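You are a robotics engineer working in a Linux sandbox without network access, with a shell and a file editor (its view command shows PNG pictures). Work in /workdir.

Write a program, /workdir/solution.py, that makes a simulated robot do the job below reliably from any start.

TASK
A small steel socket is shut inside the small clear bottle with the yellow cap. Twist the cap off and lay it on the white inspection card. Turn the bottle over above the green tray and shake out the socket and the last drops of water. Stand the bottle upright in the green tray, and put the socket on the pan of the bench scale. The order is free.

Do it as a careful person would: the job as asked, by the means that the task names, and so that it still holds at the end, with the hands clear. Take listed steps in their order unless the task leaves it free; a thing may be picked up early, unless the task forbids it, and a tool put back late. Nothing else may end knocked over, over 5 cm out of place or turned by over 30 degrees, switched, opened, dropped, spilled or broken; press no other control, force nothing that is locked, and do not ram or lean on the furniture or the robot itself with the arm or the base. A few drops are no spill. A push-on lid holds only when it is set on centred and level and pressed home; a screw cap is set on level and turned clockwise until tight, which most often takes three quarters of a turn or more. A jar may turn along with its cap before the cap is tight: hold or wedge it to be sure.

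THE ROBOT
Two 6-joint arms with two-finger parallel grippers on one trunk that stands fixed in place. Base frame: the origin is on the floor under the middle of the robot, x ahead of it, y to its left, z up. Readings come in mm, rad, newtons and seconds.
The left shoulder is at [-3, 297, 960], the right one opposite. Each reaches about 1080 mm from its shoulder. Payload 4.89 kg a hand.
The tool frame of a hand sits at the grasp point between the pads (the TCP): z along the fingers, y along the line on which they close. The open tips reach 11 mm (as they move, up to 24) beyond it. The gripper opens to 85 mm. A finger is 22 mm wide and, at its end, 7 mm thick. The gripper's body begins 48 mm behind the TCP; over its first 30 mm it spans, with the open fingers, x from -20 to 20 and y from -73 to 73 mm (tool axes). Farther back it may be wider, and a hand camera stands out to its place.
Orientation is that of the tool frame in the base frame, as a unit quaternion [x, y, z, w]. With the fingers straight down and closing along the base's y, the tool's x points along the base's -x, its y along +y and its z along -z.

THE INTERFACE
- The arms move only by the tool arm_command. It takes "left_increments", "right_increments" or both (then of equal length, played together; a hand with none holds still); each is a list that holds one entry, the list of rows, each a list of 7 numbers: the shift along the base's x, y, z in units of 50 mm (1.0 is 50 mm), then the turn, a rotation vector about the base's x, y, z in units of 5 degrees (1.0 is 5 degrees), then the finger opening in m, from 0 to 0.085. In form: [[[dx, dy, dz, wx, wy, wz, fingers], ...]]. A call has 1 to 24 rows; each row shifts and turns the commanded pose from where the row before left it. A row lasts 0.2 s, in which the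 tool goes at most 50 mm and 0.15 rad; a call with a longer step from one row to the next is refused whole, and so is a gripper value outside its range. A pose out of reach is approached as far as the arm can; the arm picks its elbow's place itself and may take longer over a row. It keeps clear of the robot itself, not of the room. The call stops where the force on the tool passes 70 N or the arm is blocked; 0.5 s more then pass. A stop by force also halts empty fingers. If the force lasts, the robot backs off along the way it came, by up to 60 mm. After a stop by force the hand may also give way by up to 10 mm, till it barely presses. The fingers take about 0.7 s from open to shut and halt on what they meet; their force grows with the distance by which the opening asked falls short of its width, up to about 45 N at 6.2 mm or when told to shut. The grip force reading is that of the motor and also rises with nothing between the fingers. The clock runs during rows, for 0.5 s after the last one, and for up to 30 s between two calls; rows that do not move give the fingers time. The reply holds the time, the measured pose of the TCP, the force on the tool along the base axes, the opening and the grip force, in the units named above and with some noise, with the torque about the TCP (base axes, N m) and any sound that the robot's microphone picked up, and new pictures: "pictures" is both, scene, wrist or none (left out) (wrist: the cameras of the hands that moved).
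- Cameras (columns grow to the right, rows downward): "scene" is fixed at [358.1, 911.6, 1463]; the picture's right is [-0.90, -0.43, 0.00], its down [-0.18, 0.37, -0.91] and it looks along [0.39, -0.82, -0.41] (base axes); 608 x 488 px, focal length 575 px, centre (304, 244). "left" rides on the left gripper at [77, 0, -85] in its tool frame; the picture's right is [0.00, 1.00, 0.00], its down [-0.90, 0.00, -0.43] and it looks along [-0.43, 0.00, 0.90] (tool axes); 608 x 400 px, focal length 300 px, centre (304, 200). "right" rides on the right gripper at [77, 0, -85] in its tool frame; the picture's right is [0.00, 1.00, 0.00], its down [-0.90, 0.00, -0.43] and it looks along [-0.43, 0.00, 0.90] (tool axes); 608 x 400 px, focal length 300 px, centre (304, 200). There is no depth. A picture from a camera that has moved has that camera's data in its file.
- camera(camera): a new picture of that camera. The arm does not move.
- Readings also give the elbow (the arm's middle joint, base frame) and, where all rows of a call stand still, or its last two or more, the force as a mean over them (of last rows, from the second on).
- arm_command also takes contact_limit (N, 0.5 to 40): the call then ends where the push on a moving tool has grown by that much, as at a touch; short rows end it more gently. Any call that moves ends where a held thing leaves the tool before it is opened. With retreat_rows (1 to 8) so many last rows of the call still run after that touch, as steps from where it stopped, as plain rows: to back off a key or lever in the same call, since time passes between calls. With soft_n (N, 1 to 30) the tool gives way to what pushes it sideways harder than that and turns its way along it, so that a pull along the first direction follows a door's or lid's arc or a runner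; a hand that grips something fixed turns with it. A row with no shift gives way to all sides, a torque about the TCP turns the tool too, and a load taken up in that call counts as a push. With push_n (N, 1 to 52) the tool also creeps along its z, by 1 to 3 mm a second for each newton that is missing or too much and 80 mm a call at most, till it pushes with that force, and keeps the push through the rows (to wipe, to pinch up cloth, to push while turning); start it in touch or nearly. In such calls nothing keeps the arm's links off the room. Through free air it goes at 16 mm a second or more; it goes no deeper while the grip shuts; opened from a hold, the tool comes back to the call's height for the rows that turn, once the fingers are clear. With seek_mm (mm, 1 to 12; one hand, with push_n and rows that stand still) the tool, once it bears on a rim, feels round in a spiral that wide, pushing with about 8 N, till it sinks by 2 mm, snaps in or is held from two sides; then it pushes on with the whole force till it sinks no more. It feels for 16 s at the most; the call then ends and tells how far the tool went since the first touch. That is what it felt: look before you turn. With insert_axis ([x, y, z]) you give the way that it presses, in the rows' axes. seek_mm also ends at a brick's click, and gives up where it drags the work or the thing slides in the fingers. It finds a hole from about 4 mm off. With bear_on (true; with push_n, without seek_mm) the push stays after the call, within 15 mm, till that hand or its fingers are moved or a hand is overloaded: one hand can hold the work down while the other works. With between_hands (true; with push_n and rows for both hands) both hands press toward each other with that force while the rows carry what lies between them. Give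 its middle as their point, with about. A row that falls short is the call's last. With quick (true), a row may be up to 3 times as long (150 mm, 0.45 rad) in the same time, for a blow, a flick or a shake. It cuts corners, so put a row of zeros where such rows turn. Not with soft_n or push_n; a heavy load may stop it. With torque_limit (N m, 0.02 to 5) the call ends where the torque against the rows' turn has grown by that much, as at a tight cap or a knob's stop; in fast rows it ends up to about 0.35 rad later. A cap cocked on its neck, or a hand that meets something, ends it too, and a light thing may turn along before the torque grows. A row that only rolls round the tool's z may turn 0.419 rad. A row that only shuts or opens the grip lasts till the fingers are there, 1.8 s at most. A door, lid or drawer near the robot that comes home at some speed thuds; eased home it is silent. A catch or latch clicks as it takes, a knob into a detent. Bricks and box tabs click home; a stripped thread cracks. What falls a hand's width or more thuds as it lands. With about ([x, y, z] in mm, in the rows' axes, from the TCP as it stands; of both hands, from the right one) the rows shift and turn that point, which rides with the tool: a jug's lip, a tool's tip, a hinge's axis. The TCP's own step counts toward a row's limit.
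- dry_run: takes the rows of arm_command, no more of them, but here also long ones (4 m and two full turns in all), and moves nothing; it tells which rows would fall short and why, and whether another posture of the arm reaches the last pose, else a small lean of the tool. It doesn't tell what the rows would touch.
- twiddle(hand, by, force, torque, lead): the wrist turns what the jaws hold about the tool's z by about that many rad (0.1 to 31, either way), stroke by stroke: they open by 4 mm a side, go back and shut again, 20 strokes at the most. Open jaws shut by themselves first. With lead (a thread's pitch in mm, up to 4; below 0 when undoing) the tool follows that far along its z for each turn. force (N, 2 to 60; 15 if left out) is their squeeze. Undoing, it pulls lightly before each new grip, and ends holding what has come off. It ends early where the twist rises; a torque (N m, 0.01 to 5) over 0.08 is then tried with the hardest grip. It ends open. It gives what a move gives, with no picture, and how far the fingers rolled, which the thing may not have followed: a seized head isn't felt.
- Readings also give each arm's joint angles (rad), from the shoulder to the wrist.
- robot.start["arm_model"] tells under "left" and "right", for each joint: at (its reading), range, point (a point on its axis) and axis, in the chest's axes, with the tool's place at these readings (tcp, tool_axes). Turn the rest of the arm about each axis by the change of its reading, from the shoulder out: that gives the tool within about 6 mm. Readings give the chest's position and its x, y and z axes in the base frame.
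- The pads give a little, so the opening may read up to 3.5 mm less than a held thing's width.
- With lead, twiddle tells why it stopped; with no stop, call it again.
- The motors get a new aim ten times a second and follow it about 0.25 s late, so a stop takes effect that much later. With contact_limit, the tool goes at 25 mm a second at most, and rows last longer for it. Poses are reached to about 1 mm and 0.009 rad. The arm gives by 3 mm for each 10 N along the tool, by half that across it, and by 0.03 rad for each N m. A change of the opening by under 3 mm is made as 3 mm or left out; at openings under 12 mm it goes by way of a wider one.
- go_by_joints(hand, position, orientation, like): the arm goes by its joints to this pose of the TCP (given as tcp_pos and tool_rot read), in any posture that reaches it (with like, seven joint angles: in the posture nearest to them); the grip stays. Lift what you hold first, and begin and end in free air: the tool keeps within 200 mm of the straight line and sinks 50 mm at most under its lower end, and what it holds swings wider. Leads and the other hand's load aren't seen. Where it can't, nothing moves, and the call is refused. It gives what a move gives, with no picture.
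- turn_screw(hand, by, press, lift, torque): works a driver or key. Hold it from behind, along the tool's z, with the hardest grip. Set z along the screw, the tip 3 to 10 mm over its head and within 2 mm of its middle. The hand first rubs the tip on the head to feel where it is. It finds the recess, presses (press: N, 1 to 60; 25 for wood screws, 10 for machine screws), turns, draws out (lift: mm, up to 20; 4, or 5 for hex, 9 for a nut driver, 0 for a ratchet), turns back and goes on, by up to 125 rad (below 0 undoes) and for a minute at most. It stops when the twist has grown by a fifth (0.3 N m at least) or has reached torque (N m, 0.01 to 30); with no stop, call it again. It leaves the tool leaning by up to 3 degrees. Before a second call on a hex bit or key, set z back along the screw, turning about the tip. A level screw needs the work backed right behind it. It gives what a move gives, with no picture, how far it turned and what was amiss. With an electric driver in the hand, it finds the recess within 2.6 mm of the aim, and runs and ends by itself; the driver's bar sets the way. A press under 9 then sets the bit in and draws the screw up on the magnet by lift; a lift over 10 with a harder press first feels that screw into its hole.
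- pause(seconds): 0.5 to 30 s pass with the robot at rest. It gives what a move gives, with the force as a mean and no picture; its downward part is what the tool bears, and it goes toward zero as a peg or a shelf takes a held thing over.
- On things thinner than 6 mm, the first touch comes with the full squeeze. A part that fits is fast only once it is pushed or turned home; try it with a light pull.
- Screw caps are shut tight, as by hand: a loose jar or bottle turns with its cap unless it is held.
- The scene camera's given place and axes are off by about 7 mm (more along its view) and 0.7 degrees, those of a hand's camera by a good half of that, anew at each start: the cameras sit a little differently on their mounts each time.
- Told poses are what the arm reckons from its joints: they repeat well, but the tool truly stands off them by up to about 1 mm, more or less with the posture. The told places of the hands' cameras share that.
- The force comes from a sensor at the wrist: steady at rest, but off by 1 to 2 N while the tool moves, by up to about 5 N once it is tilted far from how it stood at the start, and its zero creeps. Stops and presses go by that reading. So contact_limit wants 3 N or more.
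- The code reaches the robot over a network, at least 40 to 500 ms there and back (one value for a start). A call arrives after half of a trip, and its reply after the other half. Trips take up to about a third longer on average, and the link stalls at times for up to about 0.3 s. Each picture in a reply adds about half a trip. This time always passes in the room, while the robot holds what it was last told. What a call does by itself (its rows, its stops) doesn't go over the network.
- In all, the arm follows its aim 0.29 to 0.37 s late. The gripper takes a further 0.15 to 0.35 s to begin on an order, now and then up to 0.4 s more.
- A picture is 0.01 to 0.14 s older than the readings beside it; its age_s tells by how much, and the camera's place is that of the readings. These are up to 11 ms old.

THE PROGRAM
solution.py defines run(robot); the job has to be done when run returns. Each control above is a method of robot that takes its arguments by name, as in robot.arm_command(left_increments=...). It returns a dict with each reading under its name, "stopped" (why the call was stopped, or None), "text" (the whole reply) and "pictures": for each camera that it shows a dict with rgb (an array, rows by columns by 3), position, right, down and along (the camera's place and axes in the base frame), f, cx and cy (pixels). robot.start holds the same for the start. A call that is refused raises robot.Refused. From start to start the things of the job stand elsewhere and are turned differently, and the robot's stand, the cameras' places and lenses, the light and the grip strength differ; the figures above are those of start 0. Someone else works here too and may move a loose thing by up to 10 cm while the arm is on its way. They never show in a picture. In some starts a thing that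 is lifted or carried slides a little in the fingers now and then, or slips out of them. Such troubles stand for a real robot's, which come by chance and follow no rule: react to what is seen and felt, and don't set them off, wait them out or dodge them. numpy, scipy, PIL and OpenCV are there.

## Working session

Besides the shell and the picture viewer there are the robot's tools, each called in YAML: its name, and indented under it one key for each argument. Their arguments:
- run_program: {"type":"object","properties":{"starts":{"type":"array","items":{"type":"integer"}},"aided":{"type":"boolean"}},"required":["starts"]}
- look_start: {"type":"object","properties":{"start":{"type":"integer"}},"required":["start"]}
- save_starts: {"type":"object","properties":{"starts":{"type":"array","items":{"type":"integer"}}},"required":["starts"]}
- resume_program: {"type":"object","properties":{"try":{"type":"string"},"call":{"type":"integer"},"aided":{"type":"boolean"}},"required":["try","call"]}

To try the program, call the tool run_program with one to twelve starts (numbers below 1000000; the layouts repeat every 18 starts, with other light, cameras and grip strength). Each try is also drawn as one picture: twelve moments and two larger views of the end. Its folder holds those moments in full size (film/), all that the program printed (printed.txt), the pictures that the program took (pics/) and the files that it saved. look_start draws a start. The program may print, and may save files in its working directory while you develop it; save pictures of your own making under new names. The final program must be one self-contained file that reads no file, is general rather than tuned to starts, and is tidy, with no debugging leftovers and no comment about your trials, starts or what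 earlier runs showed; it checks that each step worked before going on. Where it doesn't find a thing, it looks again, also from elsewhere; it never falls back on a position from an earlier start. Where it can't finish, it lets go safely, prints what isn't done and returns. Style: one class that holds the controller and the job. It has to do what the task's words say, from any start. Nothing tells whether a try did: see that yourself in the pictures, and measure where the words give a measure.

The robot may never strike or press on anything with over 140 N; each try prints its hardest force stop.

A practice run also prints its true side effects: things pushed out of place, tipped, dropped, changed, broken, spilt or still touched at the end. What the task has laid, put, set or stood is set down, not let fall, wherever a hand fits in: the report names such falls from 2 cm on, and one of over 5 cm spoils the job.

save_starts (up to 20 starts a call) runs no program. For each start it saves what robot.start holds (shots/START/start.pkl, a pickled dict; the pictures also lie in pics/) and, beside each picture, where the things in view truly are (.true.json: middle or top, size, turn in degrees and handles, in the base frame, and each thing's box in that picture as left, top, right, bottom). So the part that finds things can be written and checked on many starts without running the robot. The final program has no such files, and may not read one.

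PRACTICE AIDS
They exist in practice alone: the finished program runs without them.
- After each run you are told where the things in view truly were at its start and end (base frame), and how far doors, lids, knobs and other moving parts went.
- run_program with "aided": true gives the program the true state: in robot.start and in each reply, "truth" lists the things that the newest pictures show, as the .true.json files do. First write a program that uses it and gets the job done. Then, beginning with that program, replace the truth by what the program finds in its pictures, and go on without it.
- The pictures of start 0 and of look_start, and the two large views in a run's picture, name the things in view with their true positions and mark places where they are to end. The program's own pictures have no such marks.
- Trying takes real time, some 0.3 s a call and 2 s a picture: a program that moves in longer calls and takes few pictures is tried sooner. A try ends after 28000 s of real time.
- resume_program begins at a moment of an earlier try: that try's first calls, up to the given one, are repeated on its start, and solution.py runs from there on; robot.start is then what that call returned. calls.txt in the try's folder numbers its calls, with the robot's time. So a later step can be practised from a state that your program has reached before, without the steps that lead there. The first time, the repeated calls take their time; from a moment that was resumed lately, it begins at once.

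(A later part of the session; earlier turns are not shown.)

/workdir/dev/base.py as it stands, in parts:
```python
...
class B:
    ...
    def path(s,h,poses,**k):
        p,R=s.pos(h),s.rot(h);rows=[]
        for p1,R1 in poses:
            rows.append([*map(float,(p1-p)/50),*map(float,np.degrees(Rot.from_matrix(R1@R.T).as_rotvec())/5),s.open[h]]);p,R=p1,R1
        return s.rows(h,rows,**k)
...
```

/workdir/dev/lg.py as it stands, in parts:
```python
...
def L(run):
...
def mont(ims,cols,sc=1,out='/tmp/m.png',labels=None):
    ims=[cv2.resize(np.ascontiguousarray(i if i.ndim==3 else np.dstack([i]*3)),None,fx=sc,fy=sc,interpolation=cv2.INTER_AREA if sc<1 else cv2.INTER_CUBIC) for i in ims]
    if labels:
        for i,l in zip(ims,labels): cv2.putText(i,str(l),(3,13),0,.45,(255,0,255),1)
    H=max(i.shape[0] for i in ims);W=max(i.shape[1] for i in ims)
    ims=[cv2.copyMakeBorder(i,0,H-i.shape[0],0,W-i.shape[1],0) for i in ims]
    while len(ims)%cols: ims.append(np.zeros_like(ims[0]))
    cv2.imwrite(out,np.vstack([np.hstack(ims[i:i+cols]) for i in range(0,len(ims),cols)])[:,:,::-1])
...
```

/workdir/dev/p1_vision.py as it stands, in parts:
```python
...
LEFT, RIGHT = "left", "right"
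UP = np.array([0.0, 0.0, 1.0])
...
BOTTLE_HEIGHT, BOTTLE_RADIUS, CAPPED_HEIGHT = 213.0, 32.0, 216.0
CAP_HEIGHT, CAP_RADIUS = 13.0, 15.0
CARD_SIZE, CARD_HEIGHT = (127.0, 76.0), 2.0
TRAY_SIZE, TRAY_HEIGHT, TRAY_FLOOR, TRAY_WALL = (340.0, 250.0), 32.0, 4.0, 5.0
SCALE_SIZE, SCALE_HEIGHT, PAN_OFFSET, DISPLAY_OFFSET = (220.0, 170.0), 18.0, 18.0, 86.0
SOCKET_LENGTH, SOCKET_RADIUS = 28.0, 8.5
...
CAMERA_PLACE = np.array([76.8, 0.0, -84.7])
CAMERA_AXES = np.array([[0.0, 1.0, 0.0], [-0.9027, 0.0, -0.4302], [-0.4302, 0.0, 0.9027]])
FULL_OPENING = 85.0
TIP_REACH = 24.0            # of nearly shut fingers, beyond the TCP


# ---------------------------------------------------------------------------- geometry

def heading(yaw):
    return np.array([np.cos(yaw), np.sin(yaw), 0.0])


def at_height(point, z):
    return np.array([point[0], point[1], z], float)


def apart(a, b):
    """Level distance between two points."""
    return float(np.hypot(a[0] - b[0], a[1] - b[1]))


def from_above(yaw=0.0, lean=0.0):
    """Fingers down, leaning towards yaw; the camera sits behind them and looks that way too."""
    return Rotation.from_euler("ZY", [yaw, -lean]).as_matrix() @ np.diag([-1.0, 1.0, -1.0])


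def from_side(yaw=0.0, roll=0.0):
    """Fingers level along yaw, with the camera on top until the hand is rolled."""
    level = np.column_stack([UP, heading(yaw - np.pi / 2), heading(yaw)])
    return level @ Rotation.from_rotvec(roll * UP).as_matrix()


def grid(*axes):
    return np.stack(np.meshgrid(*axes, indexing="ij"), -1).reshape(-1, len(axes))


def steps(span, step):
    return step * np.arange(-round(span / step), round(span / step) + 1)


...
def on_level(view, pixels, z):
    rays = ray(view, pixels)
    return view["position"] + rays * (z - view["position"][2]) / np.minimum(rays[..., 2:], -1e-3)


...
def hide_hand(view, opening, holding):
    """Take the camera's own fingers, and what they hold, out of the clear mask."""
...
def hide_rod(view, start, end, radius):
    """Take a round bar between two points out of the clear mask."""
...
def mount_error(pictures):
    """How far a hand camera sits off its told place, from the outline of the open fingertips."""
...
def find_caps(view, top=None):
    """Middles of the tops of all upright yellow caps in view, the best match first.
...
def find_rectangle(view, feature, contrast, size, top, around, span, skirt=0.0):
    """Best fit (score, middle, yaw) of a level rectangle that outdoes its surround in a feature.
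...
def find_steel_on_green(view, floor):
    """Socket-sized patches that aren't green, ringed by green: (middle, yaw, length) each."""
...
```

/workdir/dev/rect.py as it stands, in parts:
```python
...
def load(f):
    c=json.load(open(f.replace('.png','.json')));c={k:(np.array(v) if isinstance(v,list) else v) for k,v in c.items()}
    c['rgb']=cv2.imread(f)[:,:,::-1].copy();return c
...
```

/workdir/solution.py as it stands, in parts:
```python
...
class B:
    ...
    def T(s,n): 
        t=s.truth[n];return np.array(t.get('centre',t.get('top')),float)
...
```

View /workdir/start0/pics/000_scene.png

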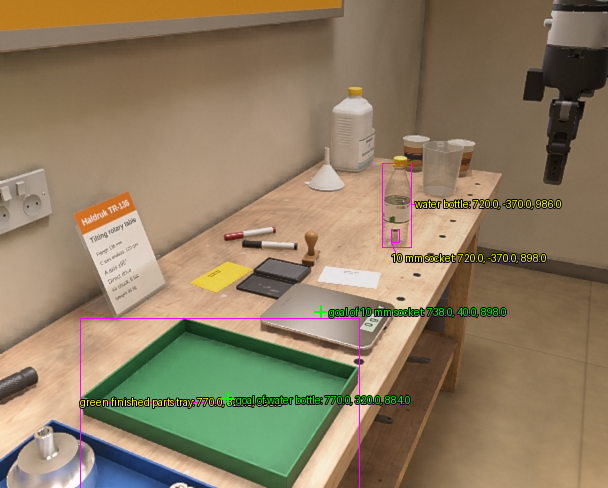

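```bash
cd /workdir; python3 - <<'E'
import sys;sys.path.insert(0,'dev')
from lg import *
E=L('006_start9')
e=[e for e in E if e['tag']=='start'][0]
for t in e['truth']: print({k:v for k,v in t.items() if k!='box'})
print(e['st'].keys())
es=[e for e in E if e['cam']!='scene' and e['tag'] in('survey','appr200','held','carry','watch','inv','upright','stood','tray')]
print([(e['tag'],e['cam']) for e in es])
mont([e['pic']['rgb'] for e in es[:12]],3,.75,labels=[e['tag']+e['cam'] for e in es])
E
cat runs/006_start9/printed.txt | head -60
```

```text
{'name': 'water bottle', 'centre': [720.0, -420.0, 986.0], 'size': [64.0, 64.0, 213.0], 'yaw': 0.0, 'tilt': 0, 'foot_top_z': [880.0, 1093.0]}
{'name': 'card', 'top': [650.0, -290.0, 882.0], 'size': [70.0, 70.0], 'yaw': -46.0}
{'name': 'green finished parts tray', 'centre': [770.0, 270.0, 896.0], 'size': [340.0, 250.0, 32.0], 'yaw': 0.0, 'tilt': 0, 'foot_top_z': [880.0, 912.0]}
{'name': 'green finished parts tray inside', 'top': [770.0, 270.0, 884.0], 'size': [330.0, 240.0], 'yaw': 0.0}
{'name': '10 mm socket', 'centre': [720.0, -420.0, 898.0], 'size': [18.0, 18.0, 28.0], 'yaw': 0.0, 'tilt': 0, 'foot_top_z': [884.0, 912.0]}
{'name': 'bench scale pan', 'top': [738.0, -10.0, 898.0], 'size': [146.0, 140.0], 'yaw': -90.0}
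{'name': 'lid', 'centre': [720.0, -420.0, 1090.0], 'size': [32.0, 32.0, 13.0], 'yaw': 0.0, 'tilt': 0, 'foot_top_z': [1083.0, 1096.0]}
dict_keys(['stopped', 'time', 'left_tcp_pos', 'left_tool_rot', 'left_wrist_force', 'left_wrist_torque', 'left_grip_width', 'left_grip_force', 'left_joint angles', 'left_elbow', 'right_tcp_pos', 'right_tool_rot', 'right_wrist_force', 'right_wrist_torque', 'right_grip_width', 'right_grip_force', 'right_joint angles', 'right_elbow', 'chest position', 'chest axes', 'taken'])
[('survey', 'left'), ('survey', 'right'), ('appr200', 'left'), ('held', 'left'), ('carry', 'left'), ('watch', 'right'), ('inv', 'left'), ('inv', 'right'), ('upright', 'left'), ('upright', 'right'), ('stood', 'left'), ('stood', 'right'), ('tray', 'left')]
capgrip right 17.6 [ 719.8 -419.6 1108.4] w 31.2 38.4 F [-0.2, -0.1, 0.5] 
shift right 20.6 [ 690.2 -381.8 1116.1] w 31.2 38.9 F [0.1, -0.5, -0.6] 
    shifted moved water bottle [ 720. -420.  986.] [ 691. -382.  994.] 0
    shifted moved 10 mm socket [ 720. -420.  898.] [ 691. -382.  906.] 0
    shifted moved lid [ 720. -420. 1090.] [ 691. -382. 1098.] 0
body left 34.0 [ 688.6 -379.7  992.9] w 59.6 38.0 F [-2.4, 4.1, 1.4] 
tw right 58.5 [ 690.6 -382.2 1124.8] w 31.2 38.9 F [0.3, 0.0, -0.5] it has come off its thread and is still held
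      ['fingers rolled: -5.585', 'strokes: 3', 'stopped: it has come off its thread and is still held']
capup right 60.1 [ 690.7 -382.3 1159.9] w 31.2 39.4 F [-0.1, 0.1, -1.0] 
    capup moved lid [ 691. -382. 1098.] [ 690. -382. 1142.] 0
lift left 67.1 [ 688.7 -379.9 1025.7] w 59.6 38.2 F [-0.4, 2.6, 0.6] 
carry left 70.5 [ 689.5  -59.9 1025.1] w 59.6 38.5 F [-1.0, 3.6, 1.6] 
    carry moved water bottle [ 692. -383.  995.] [ 694.  -62. 1026.] 0
    carry moved 10 mm socket [ 692. -383.  907.] [694. -63. 938.] 0
carry left 74.2 [ 719.8  249.9 1024.7] w 59.6 38.8 F [-2.3, 4.4, 0.1] 
    carry2 moved water bottle [ 694.  -62. 1026.] [ 724.  250. 1026.] 0
    carry2 moved 10 mm socket [694. -63. 938.] [725. 250. 938.] 0
card right 76.7 [ 669.9 -290.2 1080. ] w 31.2 38.3 F [-0.4, -0.1, 0.6] 
    card1080 moved lid [ 691. -382. 1142.] [ 670. -290. 1062.] 1
card right 78.4 [ 649.7 -289.   970.8] w 31.2 38.6 F [-0.2, -0.3, 0.0] 
    card970 moved lid [ 670. -290. 1062.] [ 650. -289.  953.] 1
card right 79.9 [ 650.5 -290.6  919.8] w 31.2 38.4 F [-0.1, 0.4, -0.3] 
touch right 83.8 [ 650.2 -290.9  906.4] w 31.2 39.0 F [0.1, -0.2, 0.6] stopped in row 16 (right hand): the force on the tool changed by as much as was asked; the
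      ["stopped in row 16 (right hand): the force on the tool changed by as much as was asked; the commanded pose now lies on the row's line, as far along as the tool got"]
    capdown moved lid [ 650. -289.  953.] [ 651. -291.  889.] 0
{'name': 'lid', 'centre': [651.0, -291.0, 889.0], 'size': [32.0, 32.0, 13.0], 'yaw': -180.0, 'tilt': 0, 'foot_top_z': [882.0, 895.0]}
100 left 99.0 [ 722.4  153.8 1005.8] w 59.6 38.8 F [-2.3, 4.9, -0.1] 
172 left 103.4 [ 721.8  245.  1026.2] w 59.6 37.8 F [-1.5, 4.5, 0.2] 
    inv moved water bottle [ 724.  250. 1026.] [ 726.  246. 1024.] 172
    inv moved 10 mm socket [725. 249. 938.] [728. 290. 892.] 90
shake left 106.5 [ 721.5  244.8 1027.2] w 59.6 38.5 F [-2.1, 4.9, 0.4] 
up left 113.4 [ 722.1  260.1 1024.1] w 59.6 37.6 F [-2.5, 4.3, 0.6] 
    upright moved water bottle [ 726.  246. 1024.] [ 726.  260. 1026.] 1
socket {'name': '10 mm socket', 'centre': [728.0, 290.0, 892.0], 'size': [18.0, 18.0, 28.0], 'yaw': -110.0, 'tilt': 90, 'foot_top_z': [879.0, 904.0]} off [ 3. 30.  8.] {'name': 'water bottle', 'centre': [726.0, 260.0, 1026.0], 'size': [64.0, 64.0, 213.0], 'yaw': 52.0, 'tilt': 1, 'foot_top_z': [919.0, 1133.0]}
over left 118.0 [ 880.5  204.6 1001.6] w 59.6 38.2 F [-2.0, 4.7, 0.8] 
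stand left 122.1 [880.5 204.5 989.3] w 59.6 38.4 F [-1.8, 4.6, 1.5] stopped in row 17 (left hand): the force on the tool changed by as much as was asked; the 
      ["stopped in row 17 (left hand): the force on the tool changed by as much as was asked; the commanded pose now lies on the row's line, as far along as the tool got"]
    stood moved water bottle [ 726.  260. 1026.] [886. 205. 990.] 0
{'name': 'water bottle', 'centre': [886.0, 205.0, 990.0], 'size': [64.0, 64.0, 213.0], 'yaw': 52.0, 'tilt': 0, 'foot_top_z': [884.0, 1097.0]}
{'name': '10 mm socket', 'centre': [728.0, 290.0, 892.0], 'size': [18.0, 18.0, 28.0], 'yaw': -110.0, 'tilt': 90, 'foot_top_z': [879.0, 904.0]}
{'name': '10 mm socket', 'centre': [728.0, 290.0, 892.0], 'size': [18.0, 18.0, 28.0], 'yaw': -110.0, 'tilt': 90, 'foot_top_z': [879.0, 904.0]}
```

View /tmp/m.png

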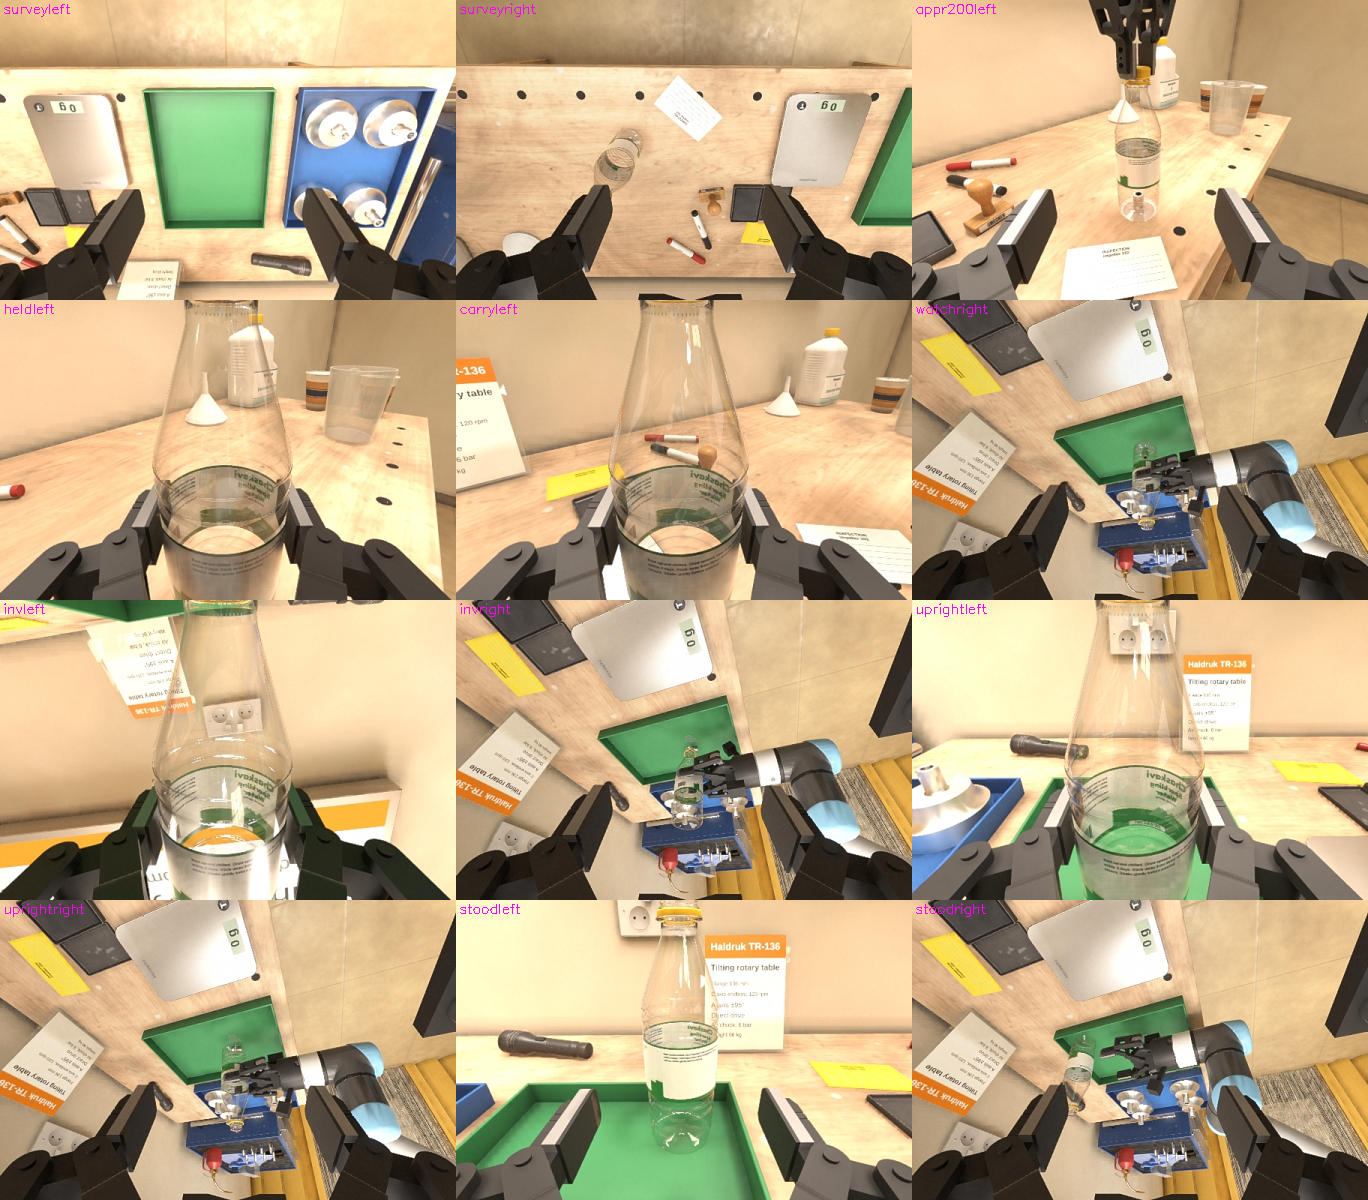

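```bash
cd /workdir; cat > dev/p2_job.py <<'E'


def within(frame, points):
    """Level coordinates of points in the frame (middle, yaw) of a thing."""
    middle, yaw = frame
    return (np.asarray(points) - middle) @ np.column_stack([heading(yaw), heading(yaw + np.pi / 2)])


def outside_of(frame, x, y):
    """The point with these coordinates in the frame (middle, yaw) of a thing."""
    middle, yaw = frame
    return middle + x * heading(yaw) + y * heading(yaw + np.pi / 2)


def off_path(point, start, end):
    """Level distance of a point from the straight way between two others."""
    way = (end - start)[:2]
    share = np.clip((point - start)[:2] @ way / max(way @ way, 1.0), 0, 1)
    return apart(point, start[:2] + share * way)


def wrapped(angle, period=2 * np.pi):
    return (angle + period / 2) % period - period / 2


# What marks the flat things: feature, its least step, size, height and visible skirt.
FLAT_THINGS = {"card": (paleness, 0.10, CARD_SIZE, CARD_HEIGHT, 0.0),
               "scale": (paleness, 0.10, SCALE_SIZE, SCALE_HEIGHT, 0.0),
               "tray": (greenness, 0.12, TRAY_SIZE, TRAY_HEIGHT, TRAY_HEIGHT)}

# Poses from which each hand's camera takes in its half of the bench.
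LOOKOUTS = {LEFT: [([600, 300, 1250], 0.0, 0.1), ([560, 100, 1260], 0.0, 0.2),
                   ([560, 480, 1260], 0.0, 0.2)],
            RIGHT: [([600, -340, 1280], 0.0, 0.26), ([560, -150, 1280], 0.0, 0.2),
                    ([560, -520, 1280], 0.0, 0.2)]}

# The left arm's joints with the hand pointing down, and with it level.
DOWNWARD_POSTURE = [0.0, 0.1, 0.0, 1.2, 1.3, 1.57, 0.0]
LEVEL_POSTURE = [0.5, 0.3, 0.0, 1.5, 0.3, -1.3, 0.0]
LEVEL_REACH = 1020.0        # of the level left hand, from its arm's base
WAIST = 105.0               # where the bottle is held, above its foot
CAP_GRIP = 12.0             # the TCP above the top of a gripped cap


# ---------------------------------------------------------------------------- the job

class SocketJob:
    """The controller of both arms and the steps of the job.

    A step raises RuntimeError when something goes wrong.  It is then begun again, and first
    finds and takes up whatever is no longer in hand.
    """

    def __init__(self, robot):
        self.robot = robot
        self.state = dict(robot.start)
        chest = np.array(robot.start["chest position"])
        self.base = {hand: chest + robot.start["arm_model"][hand]["point"][0] for hand in LOOKOUTS}
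        self.aim = {hand: self.pose(hand) for hand in LOOKOUTS}
        self.opening = dict.fromkeys(LOOKOUTS, FULL_OPENING)
        self.mount = {}
        self.bench = None       # height of the bench top
        self.frames = {}        # flat things as last seen: (middle of the top, yaw)
        self.bottle = None      # its foot, where it was last let go
        self.socket = None      # its middle, as last seen

    def work(self):
        plan = [("look over the bench", self.survey),
                ("twist the cap off", self.open_bottle),
                ("lay the cap on the card", self.lay_cap),
                ("shake the socket and the water out over the tray", self.empty_bottle),
                ("stand the bottle in the tray", self.stand_bottle),
                ("put the socket on the scale", self.weigh_socket)]
        for index, (name, step) in enumerate(plan):
            if not self.attempt(name, step):
                self.let_go()
                print("Not done: " + "; ".join(name for name, _ in plan[index:]))
                return
        print("The job is done.")

    def attempt(self, name, step, tries=4):
        for _ in range(tries):
            try:
                step()
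                return True
            except (RuntimeError, self.robot.Refused) as trouble:
                print(f"Trying to {name}: {trouble}")
        return False

    # ------------------------------------------------------------------------ moving

    def call(self, control, **arguments):
        reply = getattr(self.robot, control)(**arguments)
        self.state.update(reply)
        return reply

    def pose(self, hand):
        return (np.array(self.state[hand + "_tcp_pos"], float),
                Rotation.from_quat(self.state[hand + "_tool_rot"]).as_matrix())

    def place(self, hand):
        return self.aim[hand][0]

    def holds(self, hand):
        return self.opening[hand] == 0 and self.state[hand + "_grip_width"] > 8

    def is_level(self):
        return self.aim[LEFT][1][2, 2] > -0.5

    def play(self, hand, poses, **options):
        """Run one row to each pose.  Gives why the arm stopped early, or None."""
        for first in range(0, len(poses), 24):
            rows = []
            for place, tool in poses[first:first + 24]:
                turn = Rotation.from_matrix(tool @ self.aim[hand][1].T).as_rotvec()
                rows.append(np.r_[(place - self.place(hand)) / 50, np.degrees(turn) / 5,
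                                  self.opening[hand] / 1000].tolist())
                self.aim[hand] = place, tool
            stopped = self.call("arm_command", **{hand + "_increments": [rows]}, **options)["stopped"]
            if stopped or np.linalg.norm(self.pose(hand)[0] - self.place(hand)) > 8:
                self.aim[hand] = self.pose(hand)
                return stopped or "it fell short of its aim"
        return None

    def follow(self, hand, poses, **options):
        """Go through the poses.  Gives whether a move with a contact limit ended at a touch."""
        loaded = self.holds(hand)
        stopped = self.play(hand, poses, **options)
        if loaded and stopped:
            self.play(hand, [self.aim[hand]] * 2)
        if loaded and not self.holds(hand):
            raise RuntimeError(f"the {hand} hand lost what it held")
        if stopped and "contact_limit" not in options:
            raise RuntimeError(f"the {hand} hand stopped: {stopped}")
        return bool(stopped)

    def move(self, hand, place=None, tool=None, step=35.0, **options):
        """Go in a straight line, turning evenly on the way."""
        start, axes = self.aim[hand]
        shift = np.zeros(3) if place is None else np.asarray(place, float) - start
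        turn = np.zeros(3) if tool is None else Rotation.from_matrix(tool @ axes.T).as_rotvec()
        count = int(max(np.linalg.norm(shift) / step, np.linalg.norm(turn) / 0.12)) + 1
        shares = np.arange(1, count + 1) / count
        return self.follow(hand, [(start + share * shift,
                                   Rotation.from_rotvec(share * turn).as_matrix() @ axes)
                                  for share in shares], **options)

    def rise(self, hand, z, step=25.0):
        """Go straight up to this height, if the hand is below it."""
        if self.place(hand)[2] < z - 1:
            place = at_height(self.place(hand), z)
            self.move(hand, place if hand == LEFT and self.is_level() else
                      self.reachable(hand, place), step=step)

    def feel_down(self, hand, z, limit=3.0):
        """Sink gently to this height at most.  Gives whether the hand or its load touched."""
        return self.move(hand, at_height(self.place(hand), z), step=1.2, contact_limit=limit)

    def grip(self, hand, opening):
        self.opening[hand] = opening
        self.play(hand, [self.aim[hand]] * 2)
        return self.state[hand + "_grip_width"]

    def reachable(self, hand, place):
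        """The place, drawn in towards the arm's base as far as a downward hand needs."""
        base = self.base[hand]
        wrist = place[2] + WRIST_LENGTH - base[2]
        limit = np.hypot(np.sqrt(ARM_LENGTH ** 2 - wrist ** 2) + WRIST_OFFSETS[0], WRIST_OFFSETS[1])
        return at_height(base + (place - base) * min(1.0, limit / apart(place, base)), place[2])

    def turn_wrist(self, place, tool, posture):
        """Take the left hand from pointing down to level or back, high above the bench."""
        self.call("go_by_joints", hand=LEFT, position=[float(value) for value in place],
                  orientation=Rotation.from_matrix(tool).as_quat().tolist(), like=posture)
        self.aim[LEFT] = self.pose(LEFT)

    # ------------------------------------------------------------------------ looking

    def look(self, camera):
        """A new view, with the camera's place corrected and the robot masked."""
        view = dict(self.call("camera", camera=camera)["pictures"][camera])
        view["axes"] = np.array([view["right"], view["down"], view["along"]])
        view["clear"] = np.ones(view["rgb"].shape[:2], bool)
        for hand in LOOKOUTS:
            place, tool = self.aim[hand]
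            if hand == camera:
                view["tool"] = view["axes"].T @ CAMERA_AXES
                view["tcp"] = view["position"] - view["tool"] @ CAMERA_PLACE
                view["position"] = view["position"] + view["tool"] @ self.mount[hand]
                hide_hand(view, self.state[hand + "_grip_width"], self.holds(hand))
            else:
                hide_rod(view, place - 20 * tool[:, 2], place - 300 * tool[:, 2], 60)
        if camera != LEFT and self.is_level() and self.holds(LEFT):
            place, tool = self.aim[LEFT]
            hide_rod(view, place - (WAIST + 8) * tool[:, 0],
                     place + (BOTTLE_HEIGHT - WAIST) * tool[:, 0], BOTTLE_RADIUS + 6)
        return view

    def lookouts(self, hand):
        """Views of the hand's half of the bench from one pose after another."""
        self.rise(hand, 1180)
        for place, yaw, lean in LOOKOUTS[hand]:
            self.move(hand, place, from_above(yaw, lean))
            yield self.look(hand)

    def spot(self, name, view, span=None):
        """Look for a flat thing within span of its last place, or all over the view."""
        feature, contrast, size, height, skirt = FLAT_THINGS[name]
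        top = self.bench + height
        if span is None or name not in self.frames:
            around, span = on_level(view, [view["cx"], view["cy"]], top), 300
        else:
            around = self.frames[name][0]
        score, middle, yaw = find_rectangle(view, feature(view), contrast, size, top, around,
                                            span, skirt)
        self.note(name, score, middle, yaw)  # DEV
        if score > 0.65:
            self.frames[name] = middle, wrapped(yaw, np.pi)
        return score > 0.65

    def search(self, name, hand):
        if not any(self.spot(name, view) for view in self.lookouts(hand)):
            raise RuntimeError(f"the {name} isn't to be seen")

    def settle_over(self, name, hand, heights, goal):
        """Come down over goal() on a flat thing, looking anew at each of the heights."""
        if name not in self.frames:
            self.search(name, hand)
        for height in heights:
            for _ in range(4):
                aimed = goal()
                self.move(hand, self.reachable(hand, aimed + height * UP), from_above())
                if not self.spot(name, self.look(hand), 130):
                    del self.frames[name]
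                    raise RuntimeError(f"the {name} is no longer where it was")
                if apart(goal(), aimed) < 10:
                    break

    def watch_tray(self):
        """A view of the tray from the right hand, which keeps clear of the left."""
        self.rise(RIGHT, 1150)
        self.move(RIGHT, [620, min(self.frames["tray"][0][1] - 380, -40), 1250], from_above(1.22, 0.44))
        view = self.look(RIGHT)
        if not (self.spot("tray", view, 130) or self.spot("tray", self.look("scene"), 130)):
            raise RuntimeError("the tray isn't to be seen")
        return view

    def in_tray(self, x, y):
        """A point on the tray's floor."""
        return at_height(outside_of(self.frames["tray"], x, y), self.bench + TRAY_FLOOR)

    def pan(self):
        return outside_of(self.frames["scale"], PAN_OFFSET, 0)

    def survey(self):
        for hand, ((place, yaw, lean), *_) in LOOKOUTS.items():
            self.move(hand, place, from_above(yaw, lean))
            picture = self.call("camera", camera=hand)["pictures"][hand]
            self.mount[hand] = mount_error([picture, self.robot.start["pictures"][hand]])

    # ------------------------------------------------------------------------ the cap

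    def caps_in_reach(self, view, top=None):
        return [cap for cap in find_caps(view, top) if apart(cap, self.base[RIGHT]) < 880
                and apart(cap, self.base[LEFT]) < 1250]

    def centre_over_cap(self, cap, height, top=None):
        """Hover over a cap until two looks in a row agree on its place."""
        for _ in range(5):
            self.move(RIGHT, self.reachable(RIGHT, cap + height * UP), from_above())
            caps = self.caps_in_reach(self.look(RIGHT), top)
            caps = [other for other in caps if np.linalg.norm(other - cap) < 140]
            if not caps:
                break
            before, cap = cap, min(caps, key=lambda other: np.linalg.norm(other - cap))
            self.note("cap", cap)  # DEV
            if apart(before, cap) < 4:
                return cap
        raise RuntimeError("the cap is no longer where it was")

    def grip_bottle_cap(self):
        """Find the bottle, feel how high its cap is, and shut the right hand on the cap."""
        self.grip(RIGHT, FULL_OPENING)
        cap = next((caps[0] for caps in map(self.caps_in_reach, self.lookouts(RIGHT)) if caps), None)
        if cap is None:
            raise RuntimeError("the bottle isn't to be seen")
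        cap = self.centre_over_cap(cap, 90)
        self.grip(RIGHT, 0)
        self.move(RIGHT, cap + (TIP_REACH + 14) * UP, step=15)
        if not self.feel_down(RIGHT, cap[2] + TIP_REACH - 14):
            raise RuntimeError("the fingers missed the cap")
        top = self.place(RIGHT)[2] - TIP_REACH
        self.bench = top - CAPPED_HEIGHT
        self.note("bench", self.bench)  # DEV
        self.rise(RIGHT, top + 42)
        self.grip(RIGHT, 56)
        self.take_cap(self.centre_over_cap(at_height(cap, top), 42, top))

    def take_cap(self, cap):
        self.move(RIGHT, cap + 30 * UP)
        blocked = self.move(RIGHT, cap + CAP_GRIP * UP, step=4, contact_limit=4)
        if blocked or not 27 < self.grip(RIGHT, 0) < 35:
            self.grip(RIGHT, 56)
            raise RuntimeError("the fingers didn't get round the cap")

    def grip_bottle(self, waist):
        """Shut the level left hand round the bottle, coming from its arm's base."""
        yaw = np.arctan2(*(waist - self.base[LEFT])[1::-1])
        self.grip(LEFT, FULL_OPENING)
        if not self.is_level():
            self.turn_wrist([600, 50, 1220], from_side(yaw), LEVEL_POSTURE)
        self.move(LEFT, waist - 200 * heading(yaw) + 60 * UP, from_side(yaw))
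        self.move(LEFT, waist - 70 * heading(yaw))
        self.move(LEFT, waist - 3 * heading(yaw), step=15)
        if not 52 < self.grip(LEFT, 0) < 68:
            self.grip(LEFT, FULL_OPENING)
            self.move(LEFT, waist - 120 * heading(yaw), step=20)
            raise RuntimeError("the fingers didn't get round the bottle")

    def open_bottle(self):
        if not self.holds(RIGHT):
            self.grip_bottle_cap()
        if "tray" not in self.frames:
            self.search("tray", LEFT)
        if not self.holds(LEFT):
            away = at_height(self.place(RIGHT) - self.base[LEFT], 0)
            excess = np.linalg.norm(away) - LEVEL_REACH
            if excess > 15:
                self.move(RIGHT, self.place(RIGHT) + 8 * UP, step=5)
                self.move(RIGHT, self.place(RIGHT) - excess * away / np.linalg.norm(away), step=10)
            self.grip_bottle(self.place(RIGHT) - (CAP_GRIP + CAPPED_HEIGHT - WAIST) * UP)
        for _ in range(3):
            reply = self.call("twiddle", hand=RIGHT, by=-8, force=40, torque=2, lead=-3)
            self.aim[RIGHT] = self.pose(RIGHT)
            if "come off" in (reply["stopped"] or ""):
                break
        else:
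            self.opening[RIGHT] = 56
            raise RuntimeError("the cap doesn't come off")
        self.move(RIGHT, self.place(RIGHT) + 20 * UP, step=7)
        self.rise(RIGHT, self.bench + BOTTLE_HEIGHT + 95)
        self.move(RIGHT, tool=from_above())

    def carry_to_tray(self):
        """Bring the upright bottle over the tray, just clear of its rim."""
        height = self.bench + TRAY_HEIGHT + 16 + WAIST
        self.rise(LEFT, height, step=12)
        self.move(LEFT, at_height(self.in_tray(0, 0) - [45, 20, 0], height), from_side(), step=25)

    def lay_cap(self):
        if self.holds(LEFT):
            self.carry_to_tray()
        if not self.holds(RIGHT):
            raise RuntimeError("the cap isn't in hand")
        if "card" not in self.frames:
            self.spot("card", self.look(RIGHT))
        self.settle_over("card", RIGHT, (200, 90), lambda: self.frames["card"][0])
        card = self.frames["card"][0]
        self.move(RIGHT, card + (CAP_HEIGHT + CAP_GRIP + 16) * UP, step=20)
        self.feel_down(RIGHT, card[2] + TIP_REACH - 6)
        self.grip(RIGHT, 56)
        self.rise(RIGHT, card[2] + 170)
        view = self.look(RIGHT)
        caps = find_caps(view, card[2] + CAP_HEIGHT)
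        if not (self.spot("card", view, 130) and any(
                (np.abs(within(self.frames["card"], cap)) < 25).all() for cap in caps)):
            raise RuntimeError("the cap isn't on the card")
        self.grip(RIGHT, FULL_OPENING)

    # ------------------------------------------------------------------------ the bottle

    def pouring_poses(self, degrees):
        """Poses that roll the bottle over with its mouth low above one spot of the tray."""
        spot = self.in_tray(0, 0) - [45, 30, 0]
        poses = []
        for angle in degrees:
            tool = from_side(0, -np.radians(angle))
            height = np.interp(angle, [0, 60, 90, 120, 135, 150, 180],
                               [145, 135, 122, 122, 126, 134, 146])
            place = spot - (BOTTLE_HEIGHT - WAIST) * tool[:, 0]
            poses.append((at_height(place, spot[2] + height), tool))
        return poses

    def shake_out(self):
        self.move(LEFT, *self.pouring_poses([0])[0], step=25)
        self.follow(LEFT, self.pouring_poses([*range(5, 101, 5), *range(104, 173, 4)]))
        place, tool = self.aim[LEFT]
        for stroke in (40, 100, 100):
            self.follow(LEFT, [(place + stroke * UP, tool), (place, tool)] * 4, quick=True)
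            self.follow(LEFT, [(place, tool)] * 8)
            self.note("shaken", stroke, look=RIGHT)  # DEV
        self.follow(LEFT, self.pouring_poses(range(168, -1, -7)))

    def socket_in_tray(self, view):
        """The socket as (middle, yaw, length, width) if the view shows it in the tray."""
        inside = np.array(TRAY_SIZE) / 2 + 5
        for socket in find_steel_on_green(view, self.bench + TRAY_FLOOR):
            if (np.abs(within(self.frames["tray"], socket[0])) < inside).all():
                self.socket = socket[0]
                self.note("socket", *socket)  # DEV
                return socket
        return None

    def empty_bottle(self):
        if not self.holds(LEFT):
            raise RuntimeError("the bottle isn't in hand")
        view = self.watch_tray()
        if "scale" not in self.frames:
            self.spot("scale", view)
        for _ in range(3):
            self.shake_out()
            self.move(LEFT, self.in_tray(110, 65) + 145 * UP, step=25)
            if self.socket_in_tray(self.watch_tray()):
                return

    def stand_bottle(self):
        if not self.holds(LEFT):
            raise RuntimeError("the bottle isn't in hand")
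        socket = self.in_tray(-45, 0) if self.socket is None else self.socket
        pan = self.pan() if "scale" in self.frames else socket
        spot = max((self.in_tray(x, y) for x in (110, -110) for y in (65, -65)),
                   key=lambda corner: off_path(corner, socket, pan))
        self.move(LEFT, spot + (WAIST + 40) * UP, from_side(), step=25)
        self.move(LEFT, spot + (WAIST + 22) * UP, step=10)
        if not self.feel_down(LEFT, spot[2] + WAIST - 25, limit=4):
            raise RuntimeError("the bottle doesn't meet the tray")
        self.note("stood", self.place(LEFT) - spot)  # DEV
        self.grip(LEFT, FULL_OPENING)
        self.bottle = spot + 3 * heading(0)
        self.move(LEFT, self.place(LEFT) - 90 * heading(0), step=20)
        self.note("released", look=LEFT)  # DEV
        self.note("released", look=RIGHT)  # DEV

    # ------------------------------------------------------------------------ the socket

    def plan_grip(self, middle, yaw, length):
        """The best (place, yaw, opening) to pinch the socket between the tray's walls, or None."""
        length = SOCKET_LENGTH if length > 20 else 2 * SOCKET_RADIUS
        room = np.array(TRAY_SIZE) / 2 - TRAY_WALL - 2
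        options = []
        for skew, gap, shift in grid(np.radians(np.arange(-180, 180, 15)), [10, 6, 4], steps(8, 4)):
            turn = wrapped(yaw + skew)
            size = length * abs(np.sin(skew)) + 2 * SOCKET_RADIUS * abs(np.cos(skew))
            frame = middle + shift * heading(turn), turn
            fingers = [outside_of(frame, x, side * (size / 2 + gap + FINGER_THICKNESS))
                       for x in (-FINGER_WIDTH / 2, FINGER_WIDTH / 2) for side in (-1, 1)]
            body = [outside_of(frame, x, y) for x, y in ((-70, 0), (0, -35), (0, 35))]
            spare = min(apart(part, self.bottle) for part in body) - BOTTLE_RADIUS - 40
            if abs(turn) < 2.4 and spare > 0 and (
                    np.abs(within(self.frames["tray"], fingers)) < room).all():
                cost = (6 * abs(np.sin(2 * skew)) + 3 * abs(np.sin(skew)) + 0.3 * (10 - gap)
                        + 0.2 * abs(shift) + 0.3 * abs(turn) + 0.05 * max(0, 30 - spare))
                options.append((cost, frame[0], turn, size + 2 * gap))
        return min(options, key=lambda option: option[0])[1:] if options else None

    def pick_socket(self):
        over_bottle = self.bench + BOTTLE_HEIGHT + 50
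        floor = self.bench + TRAY_FLOOR
        self.grip(LEFT, 50)
        self.rise(LEFT, over_bottle)
        self.move(LEFT, self.reachable(LEFT, self.in_tray(-100, 0) + 300 * UP), from_above())
        view = self.look(LEFT)
        self.spot("tray", view, 130)
        hide_rod(view, self.bottle, self.bottle + BOTTLE_HEIGHT * UP, BOTTLE_RADIUS + 4)
        socket = self.socket_in_tray(view)
        for height in (over_bottle - floor, 120, 70, 70, 70, 70):
            if socket is None:
                raise RuntimeError("the socket isn't to be seen in the tray")
            grip = self.plan_grip(*socket[:3])
            if grip is None:
                raise RuntimeError("there's no room for the fingers round the socket")
            place, yaw, opening = grip
            if self.place(LEFT)[2] < floor + 75 and apart(place, self.place(LEFT)) < 4:
                break
            self.move(LEFT, self.reachable(LEFT, at_height(place, floor + height)), from_above(yaw))
            socket = self.socket_in_tray(self.look(LEFT))
        self.grip(LEFT, opening)
        self.move(LEFT, at_height(place, floor + TRAY_HEIGHT + TIP_REACH), from_above(yaw))
        if self.feel_down(LEFT, floor + TIP_REACH + 1.5):
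            if self.place(LEFT)[2] > floor + TIP_REACH + 5:
                raise RuntimeError("the fingers came down on something")
            self.move(LEFT, self.place(LEFT) + UP)
        if not 10 < self.grip(LEFT, 0) < 35:
            raise RuntimeError("the fingers missed the socket")

    def weigh_socket(self):
        if self.is_level():
            self.move(RIGHT, LOOKOUTS[RIGHT][0][0], from_above())
            self.move(LEFT, [min(560, self.place(LEFT)[0]), self.place(LEFT)[1], 1250])
            self.turn_wrist([560, 300, 1270], from_above(), DOWNWARD_POSTURE)
        if "scale" not in self.frames:
            self.search("scale", LEFT)
        if not self.holds(LEFT):
            self.pick_socket()
        self.rise(LEFT, self.bench + TRAY_HEIGHT + TIP_REACH + 20, step=12)
        self.move(LEFT, at_height(self.pan(), self.place(LEFT)[2]), step=25)
        self.settle_over("scale", LEFT, (120,), self.pan)
        pan = self.pan()
        self.move(LEFT, pan + (TIP_REACH + 18) * UP, step=20)
        self.feel_down(LEFT, pan[2] + TIP_REACH - 5)
        self.note("on pan", self.place(LEFT) - pan)  # DEV
        self.grip(LEFT, self.state["left_grip_width"] + 20)
        self.rise(LEFT, pan[2] + 120)
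        self.note("put", look=LEFT)  # DEV
        self.grip(LEFT, FULL_OPENING)
        self.rise(LEFT, pan[2] + 260)
        self.note("end", look=LEFT)  # DEV

    def let_go(self):
        pass


def run(robot):
    SocketJob(robot).work()
E
cat > dev/p3_dev.py <<'E'


# ---- development only
import pickle
np.set_printoptions(precision=1, suppress=True, linewidth=200)
WATCH = ('water bottle', 'card', 'green finished parts tray', '10 mm socket', 'bench scale pan', 'lid')


class Dev(SocketJob):
    def __init__(self, robot):
        self.LOG = []; self.TXT = []; self.tag = 'start'; self.last = {}; self.n = 0; self.T = {}
        super().__init__(robot)
        for c, p in robot.start['pictures'].items():
            self.keep(c, p, robot.start.get('truth'))

    def keep(self, c, p, tr):
        self.LOG.append(dict(tag=self.tag, n=self.n, cam=c, pic=dict(p, rgb=cv2.imencode('.png', p['rgb'])[1]), truth=tr or [],
                             mount=dict(self.mount), bench=self.bench, frames=dict(self.frames), aim=dict(self.aim), opening=dict(self.opening),
                             st={k: v for k, v in self.state.items() if k not in ('pictures', 'truth', 'text', 'arm_model')}))
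        for t in tr or []:
            n = t['name']
            if n in WATCH:
                x = np.array(t.get('centre', t.get('top')))
                self.T[n] = t
                if n not in self.last or np.linalg.norm(x - self.last[n]) > 3:
                    self.TXT.append(f"      [{len(self.LOG)-1}] truth {n} {x} yaw {t.get('yaw')} tilt {t.get('tilt')}")
                    self.last[n] = x

    def call(self, control, **a):
        import inspect
        names = [f.function for f in inspect.stack(0)[1:10]]
        names = [n for n in names if n not in ('play', 'follow', 'move', 'call', 'look', 'attempt', 'work', 'run', '<genexpr>', '<module>')]
        self.tag = '/'.join(names[:2])
        r = super().call(control, **a)
        self.n += 1
        if control == 'camera':
            self.keep(a['camera'], r['pictures'][a['camera']], r.get('truth'))
        else:
            h = a.get('hand') or ('left' if 'left_increments' in a else 'right')
            extra = [l for l in r['text'].split('chest axes')[-1].split('\n')[1:] if l.strip() and not l.startswith('stopped')]
            self.TXT.append(f"{self.n} {r['time']:.1f} {self.tag} {h} {np.array(r[h+'_tcp_pos'])} w {r[h+'_grip_width']} F {r[h+'_wrist_force']} {(r['stopped'] or '')[:110]} {extra or ''}")
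        return r

    def note(self, *a, look=None):
        if look:
            self.look(look); self.LOG[-1]['tag'] = a[0]
        self.TXT.append('   note ' + ' '.join(str(np.round(x, 2)) if not isinstance(x, str) else x for x in a))


def run(robot):
    job = Dev(robot)
    try:
        job.work()
        job.note('final', look='scene')
    finally:
        pickle.dump(job.LOG, open('log.pkl', 'wb'))
        open('log.txt', 'w').write('\n'.join(job.TXT) + '\n')
E
python3 - <<'E'
s=open('/workdir/dev/p1_vision.py').read()
s=s.replace('''TIP_REACH = 24.0            # of nearly shut fingers, beyond the TCP
''','''TIP_REACH = 24.0            # of nearly shut fingers, beyond the TCP
FINGER_WIDTH, FINGER_THICKNESS = 22.0, 12.0
ARM_LENGTH, WRIST_LENGTH, WRIST_OFFSETS = 800.0, 242.0, (100.0, 133.0)
''')
open('/workdir/dev/p1_vision.py','w').write(s)
E
cat > dev/mk.sh <<'E'
#!/bin/bash
# mk.sh dev | final [extra file]
cd /workdir
if [ "$1" = final ]; then cat dev/p1_vision.py dev/p2_job.py | grep -v '# DEV$' > solution.py
else cat dev/p1_vision.py dev/p2_job.py dev/p3_dev.py $2 > solution.py; fi
python3 -m py_compile solution.py && wc -l solution.py
E
chmod +x dev/mk.sh; dev/mk.sh dev; python3 -c "
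import pickle;S=pickle.load(open('/workdir/shots/0/start.pkl','rb'));print(S.keys());print(S['arm_model']['left']['point'][0],S['chest position'])"
```

```text
835 solution.py
dict_keys(['stopped', 'text', 'time', 'left_tcp_pos', 'left_tool_rot', 'left_wrist_force', 'left_wrist_torque', 'left_grip_width', 'left_grip_force', 'left_joint angles', 'left_elbow', 'right_tcp_pos', 'right_tool_rot', 'right_wrist_force', 'right_wrist_torque', 'right_grip_width', 'right_grip_force', 'right_joint angles', 'right_elbow', 'chest position', 'chest axes', 'pictures', 'arm_model'])
[60.0, 420.0, 0.0] [-0.0, -0.2, 960.0]
```

run_program:
  starts: [4,6]
  aided: true

```text
start 4: the program ran to its end; ended at 232 s after 107 calls; force stops 0; side effects: none; picture: runs/011_start4/film.png
truly, at the start (base frame, mm): water bottle middle [720.0, -370.0, 986.0], turned 0.0 degrees; card top [702.0, -251.0, 882.0], turned -82.0 degrees; green finished parts tray middle [820.0, 340.0, 896.0], turned -6.0 degrees; green finished parts tray inside top [820.0, 340.0, 884.0], turned -6.0 degrees; 10 mm socket middle [720.0, -370.0, 898.0], turned 0.0 degrees; bench scale pan top [738.0, 40.0, 898.0], turned -90.0 degrees; lid middle [720.0, -370.0, 1090.0], turned 0.0 degrees
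truly, at the end (base frame, mm): water bottle middle [926.0, 268.0, 990.0], turned 50.0 degrees; card top [702.0, -251.0, 882.0], turned -82.0 degrees; green finished parts tray middle [820.0, 340.0, 896.0], turned -6.0 degrees; green finished parts tray inside top [820.0, 340.0, 884.0], turned -6.0 degrees; 10 mm socket middle [735.0, 42.0, 906.0], turned 90.0 degrees; bench scale pan top [738.0, 40.0, 898.0], turned -90.0 degrees; bench scale middle [720.0, 40.0, 889.0], turned -90.0 degrees; bench scale tare button middle [634.0, -15.0, 899.0], slid to -0.0 (shut 0.0, open 2.0); ink pad middle [888.0, -55.0, 888.0], turned 0.0 degrees; rubber stamp middle [860.0, -180.0, 919.0], turned -80.0 degrees; inspection card middle [1000.0, -20.0, 881.0], turned -97.0 degrees; lid middle [701.0, -252.0, 889.0], turned -180.0 degrees; inspection card middle [702.0, -251.0, 881.0], turned -168.0 degrees; data sheet middle [1120.0, 140.0, 985.0], its own corners [[1084.0, 213.0, 888.0], [1085.0, 67.0, 888.0], [1156.0, 67.0, 1081.0], [1156.0, 213.0, 1081.0]], 38% lying open; marker pen middle [980.0, -200.0, 889.0], turned 20.0 degrees
truly, parts that move: bench scale tare button slides from 0 (shut) to 2 (open) mm: -0 at the start, -0 to -0 on the way, -0 at the end; socket switch turns from -7 (shut) to 7 (open) degrees: -7 at the start, -7 to -7 on the way, -7 at the end; second socket switch turns from -7 (shut) to 7 (open) degrees: 7 at the start, 7 to 7 on the way, 7 at the end
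The job is done.

start 6: the program ran to its end; ended at 247 s after 111 calls; force stops 0; side effects: socket is still touched; picture: runs/011_start6/film.png
truly, at the start (base frame, mm): water bottle middle [720.0, -370.0, 986.0], turned 0.0 degrees; card top [736.0, -159.0, 882.0], turned -78.0 degrees; green finished parts tray middle [770.0, 320.0, 896.0], turned 0.0 degrees; green finished parts tray inside top [770.0, 320.0, 884.0], turned 0.0 degrees; 10 mm socket middle [720.0, -370.0, 898.0], turned 0.0 degrees; bench scale pan top [738.0, 40.0, 898.0], turned -90.0 degrees; lid middle [720.0, -370.0, 1090.0], turned 0.0 degrees; bench scale tare button middle [634.0, -15.0, 899.0], slid to -0.0 (shut 0.0, open 2.0)
truly, at the end (base frame, mm): water bottle middle [880.0, 387.0, 990.0], turned 43.0 degrees; card top [736.0, -159.0, 882.0], turned -78.0 degrees; green finished parts tray middle [772.0, 323.0, 896.0], turned 0.0 degrees; green finished parts tray inside top [772.0, 323.0, 884.0], turned 0.0 degrees; 10 mm socket middle [733.0, 53.0, 1227.0], turned 111.0 degrees; bench scale pan top [738.0, 40.0, 898.0], turned -90.0 degrees; bench scale middle [720.0, 40.0, 889.0], turned -90.0 degrees; bench scale tare button middle [634.0, -15.0, 899.0], slid to -0.0 (shut 0.0, open 2.0); ink pad middle [888.0, -55.0, 888.0], turned 0.0 degrees; lid middle [736.0, -160.0, 889.0], turned -180.0 degrees; inspection card middle [736.0, -159.0, 881.0], turned -164.0 degrees; rubber stamp middle [860.0, -180.0, 919.0], turned -80.0 degrees
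truly, parts that move: bench scale tare button slides from 0 (shut) to 2 (open) mm: -0 at the start, -0 to -0 on the way, -0 at the end; socket switch turns from -7 (shut) to 7 (open) degrees: -7 at the start, -7 to -7 on the way, -7 at the end; second socket switch turns from -7 (shut) to 7 (open) degrees: 7 at the start, 7 to 7 on the way, 7 at the end
Trying to put the socket on the scale: the scale is no longer where it was
Trying to put the socket on the scale: the scale is no longer where it was
Trying to put the socket on the scale: the left hand stopped: it fell short of its aim
Trying to put the socket on the scale: the left hand stopped: it fell short of its aim
Not done: put the socket on the scale
```

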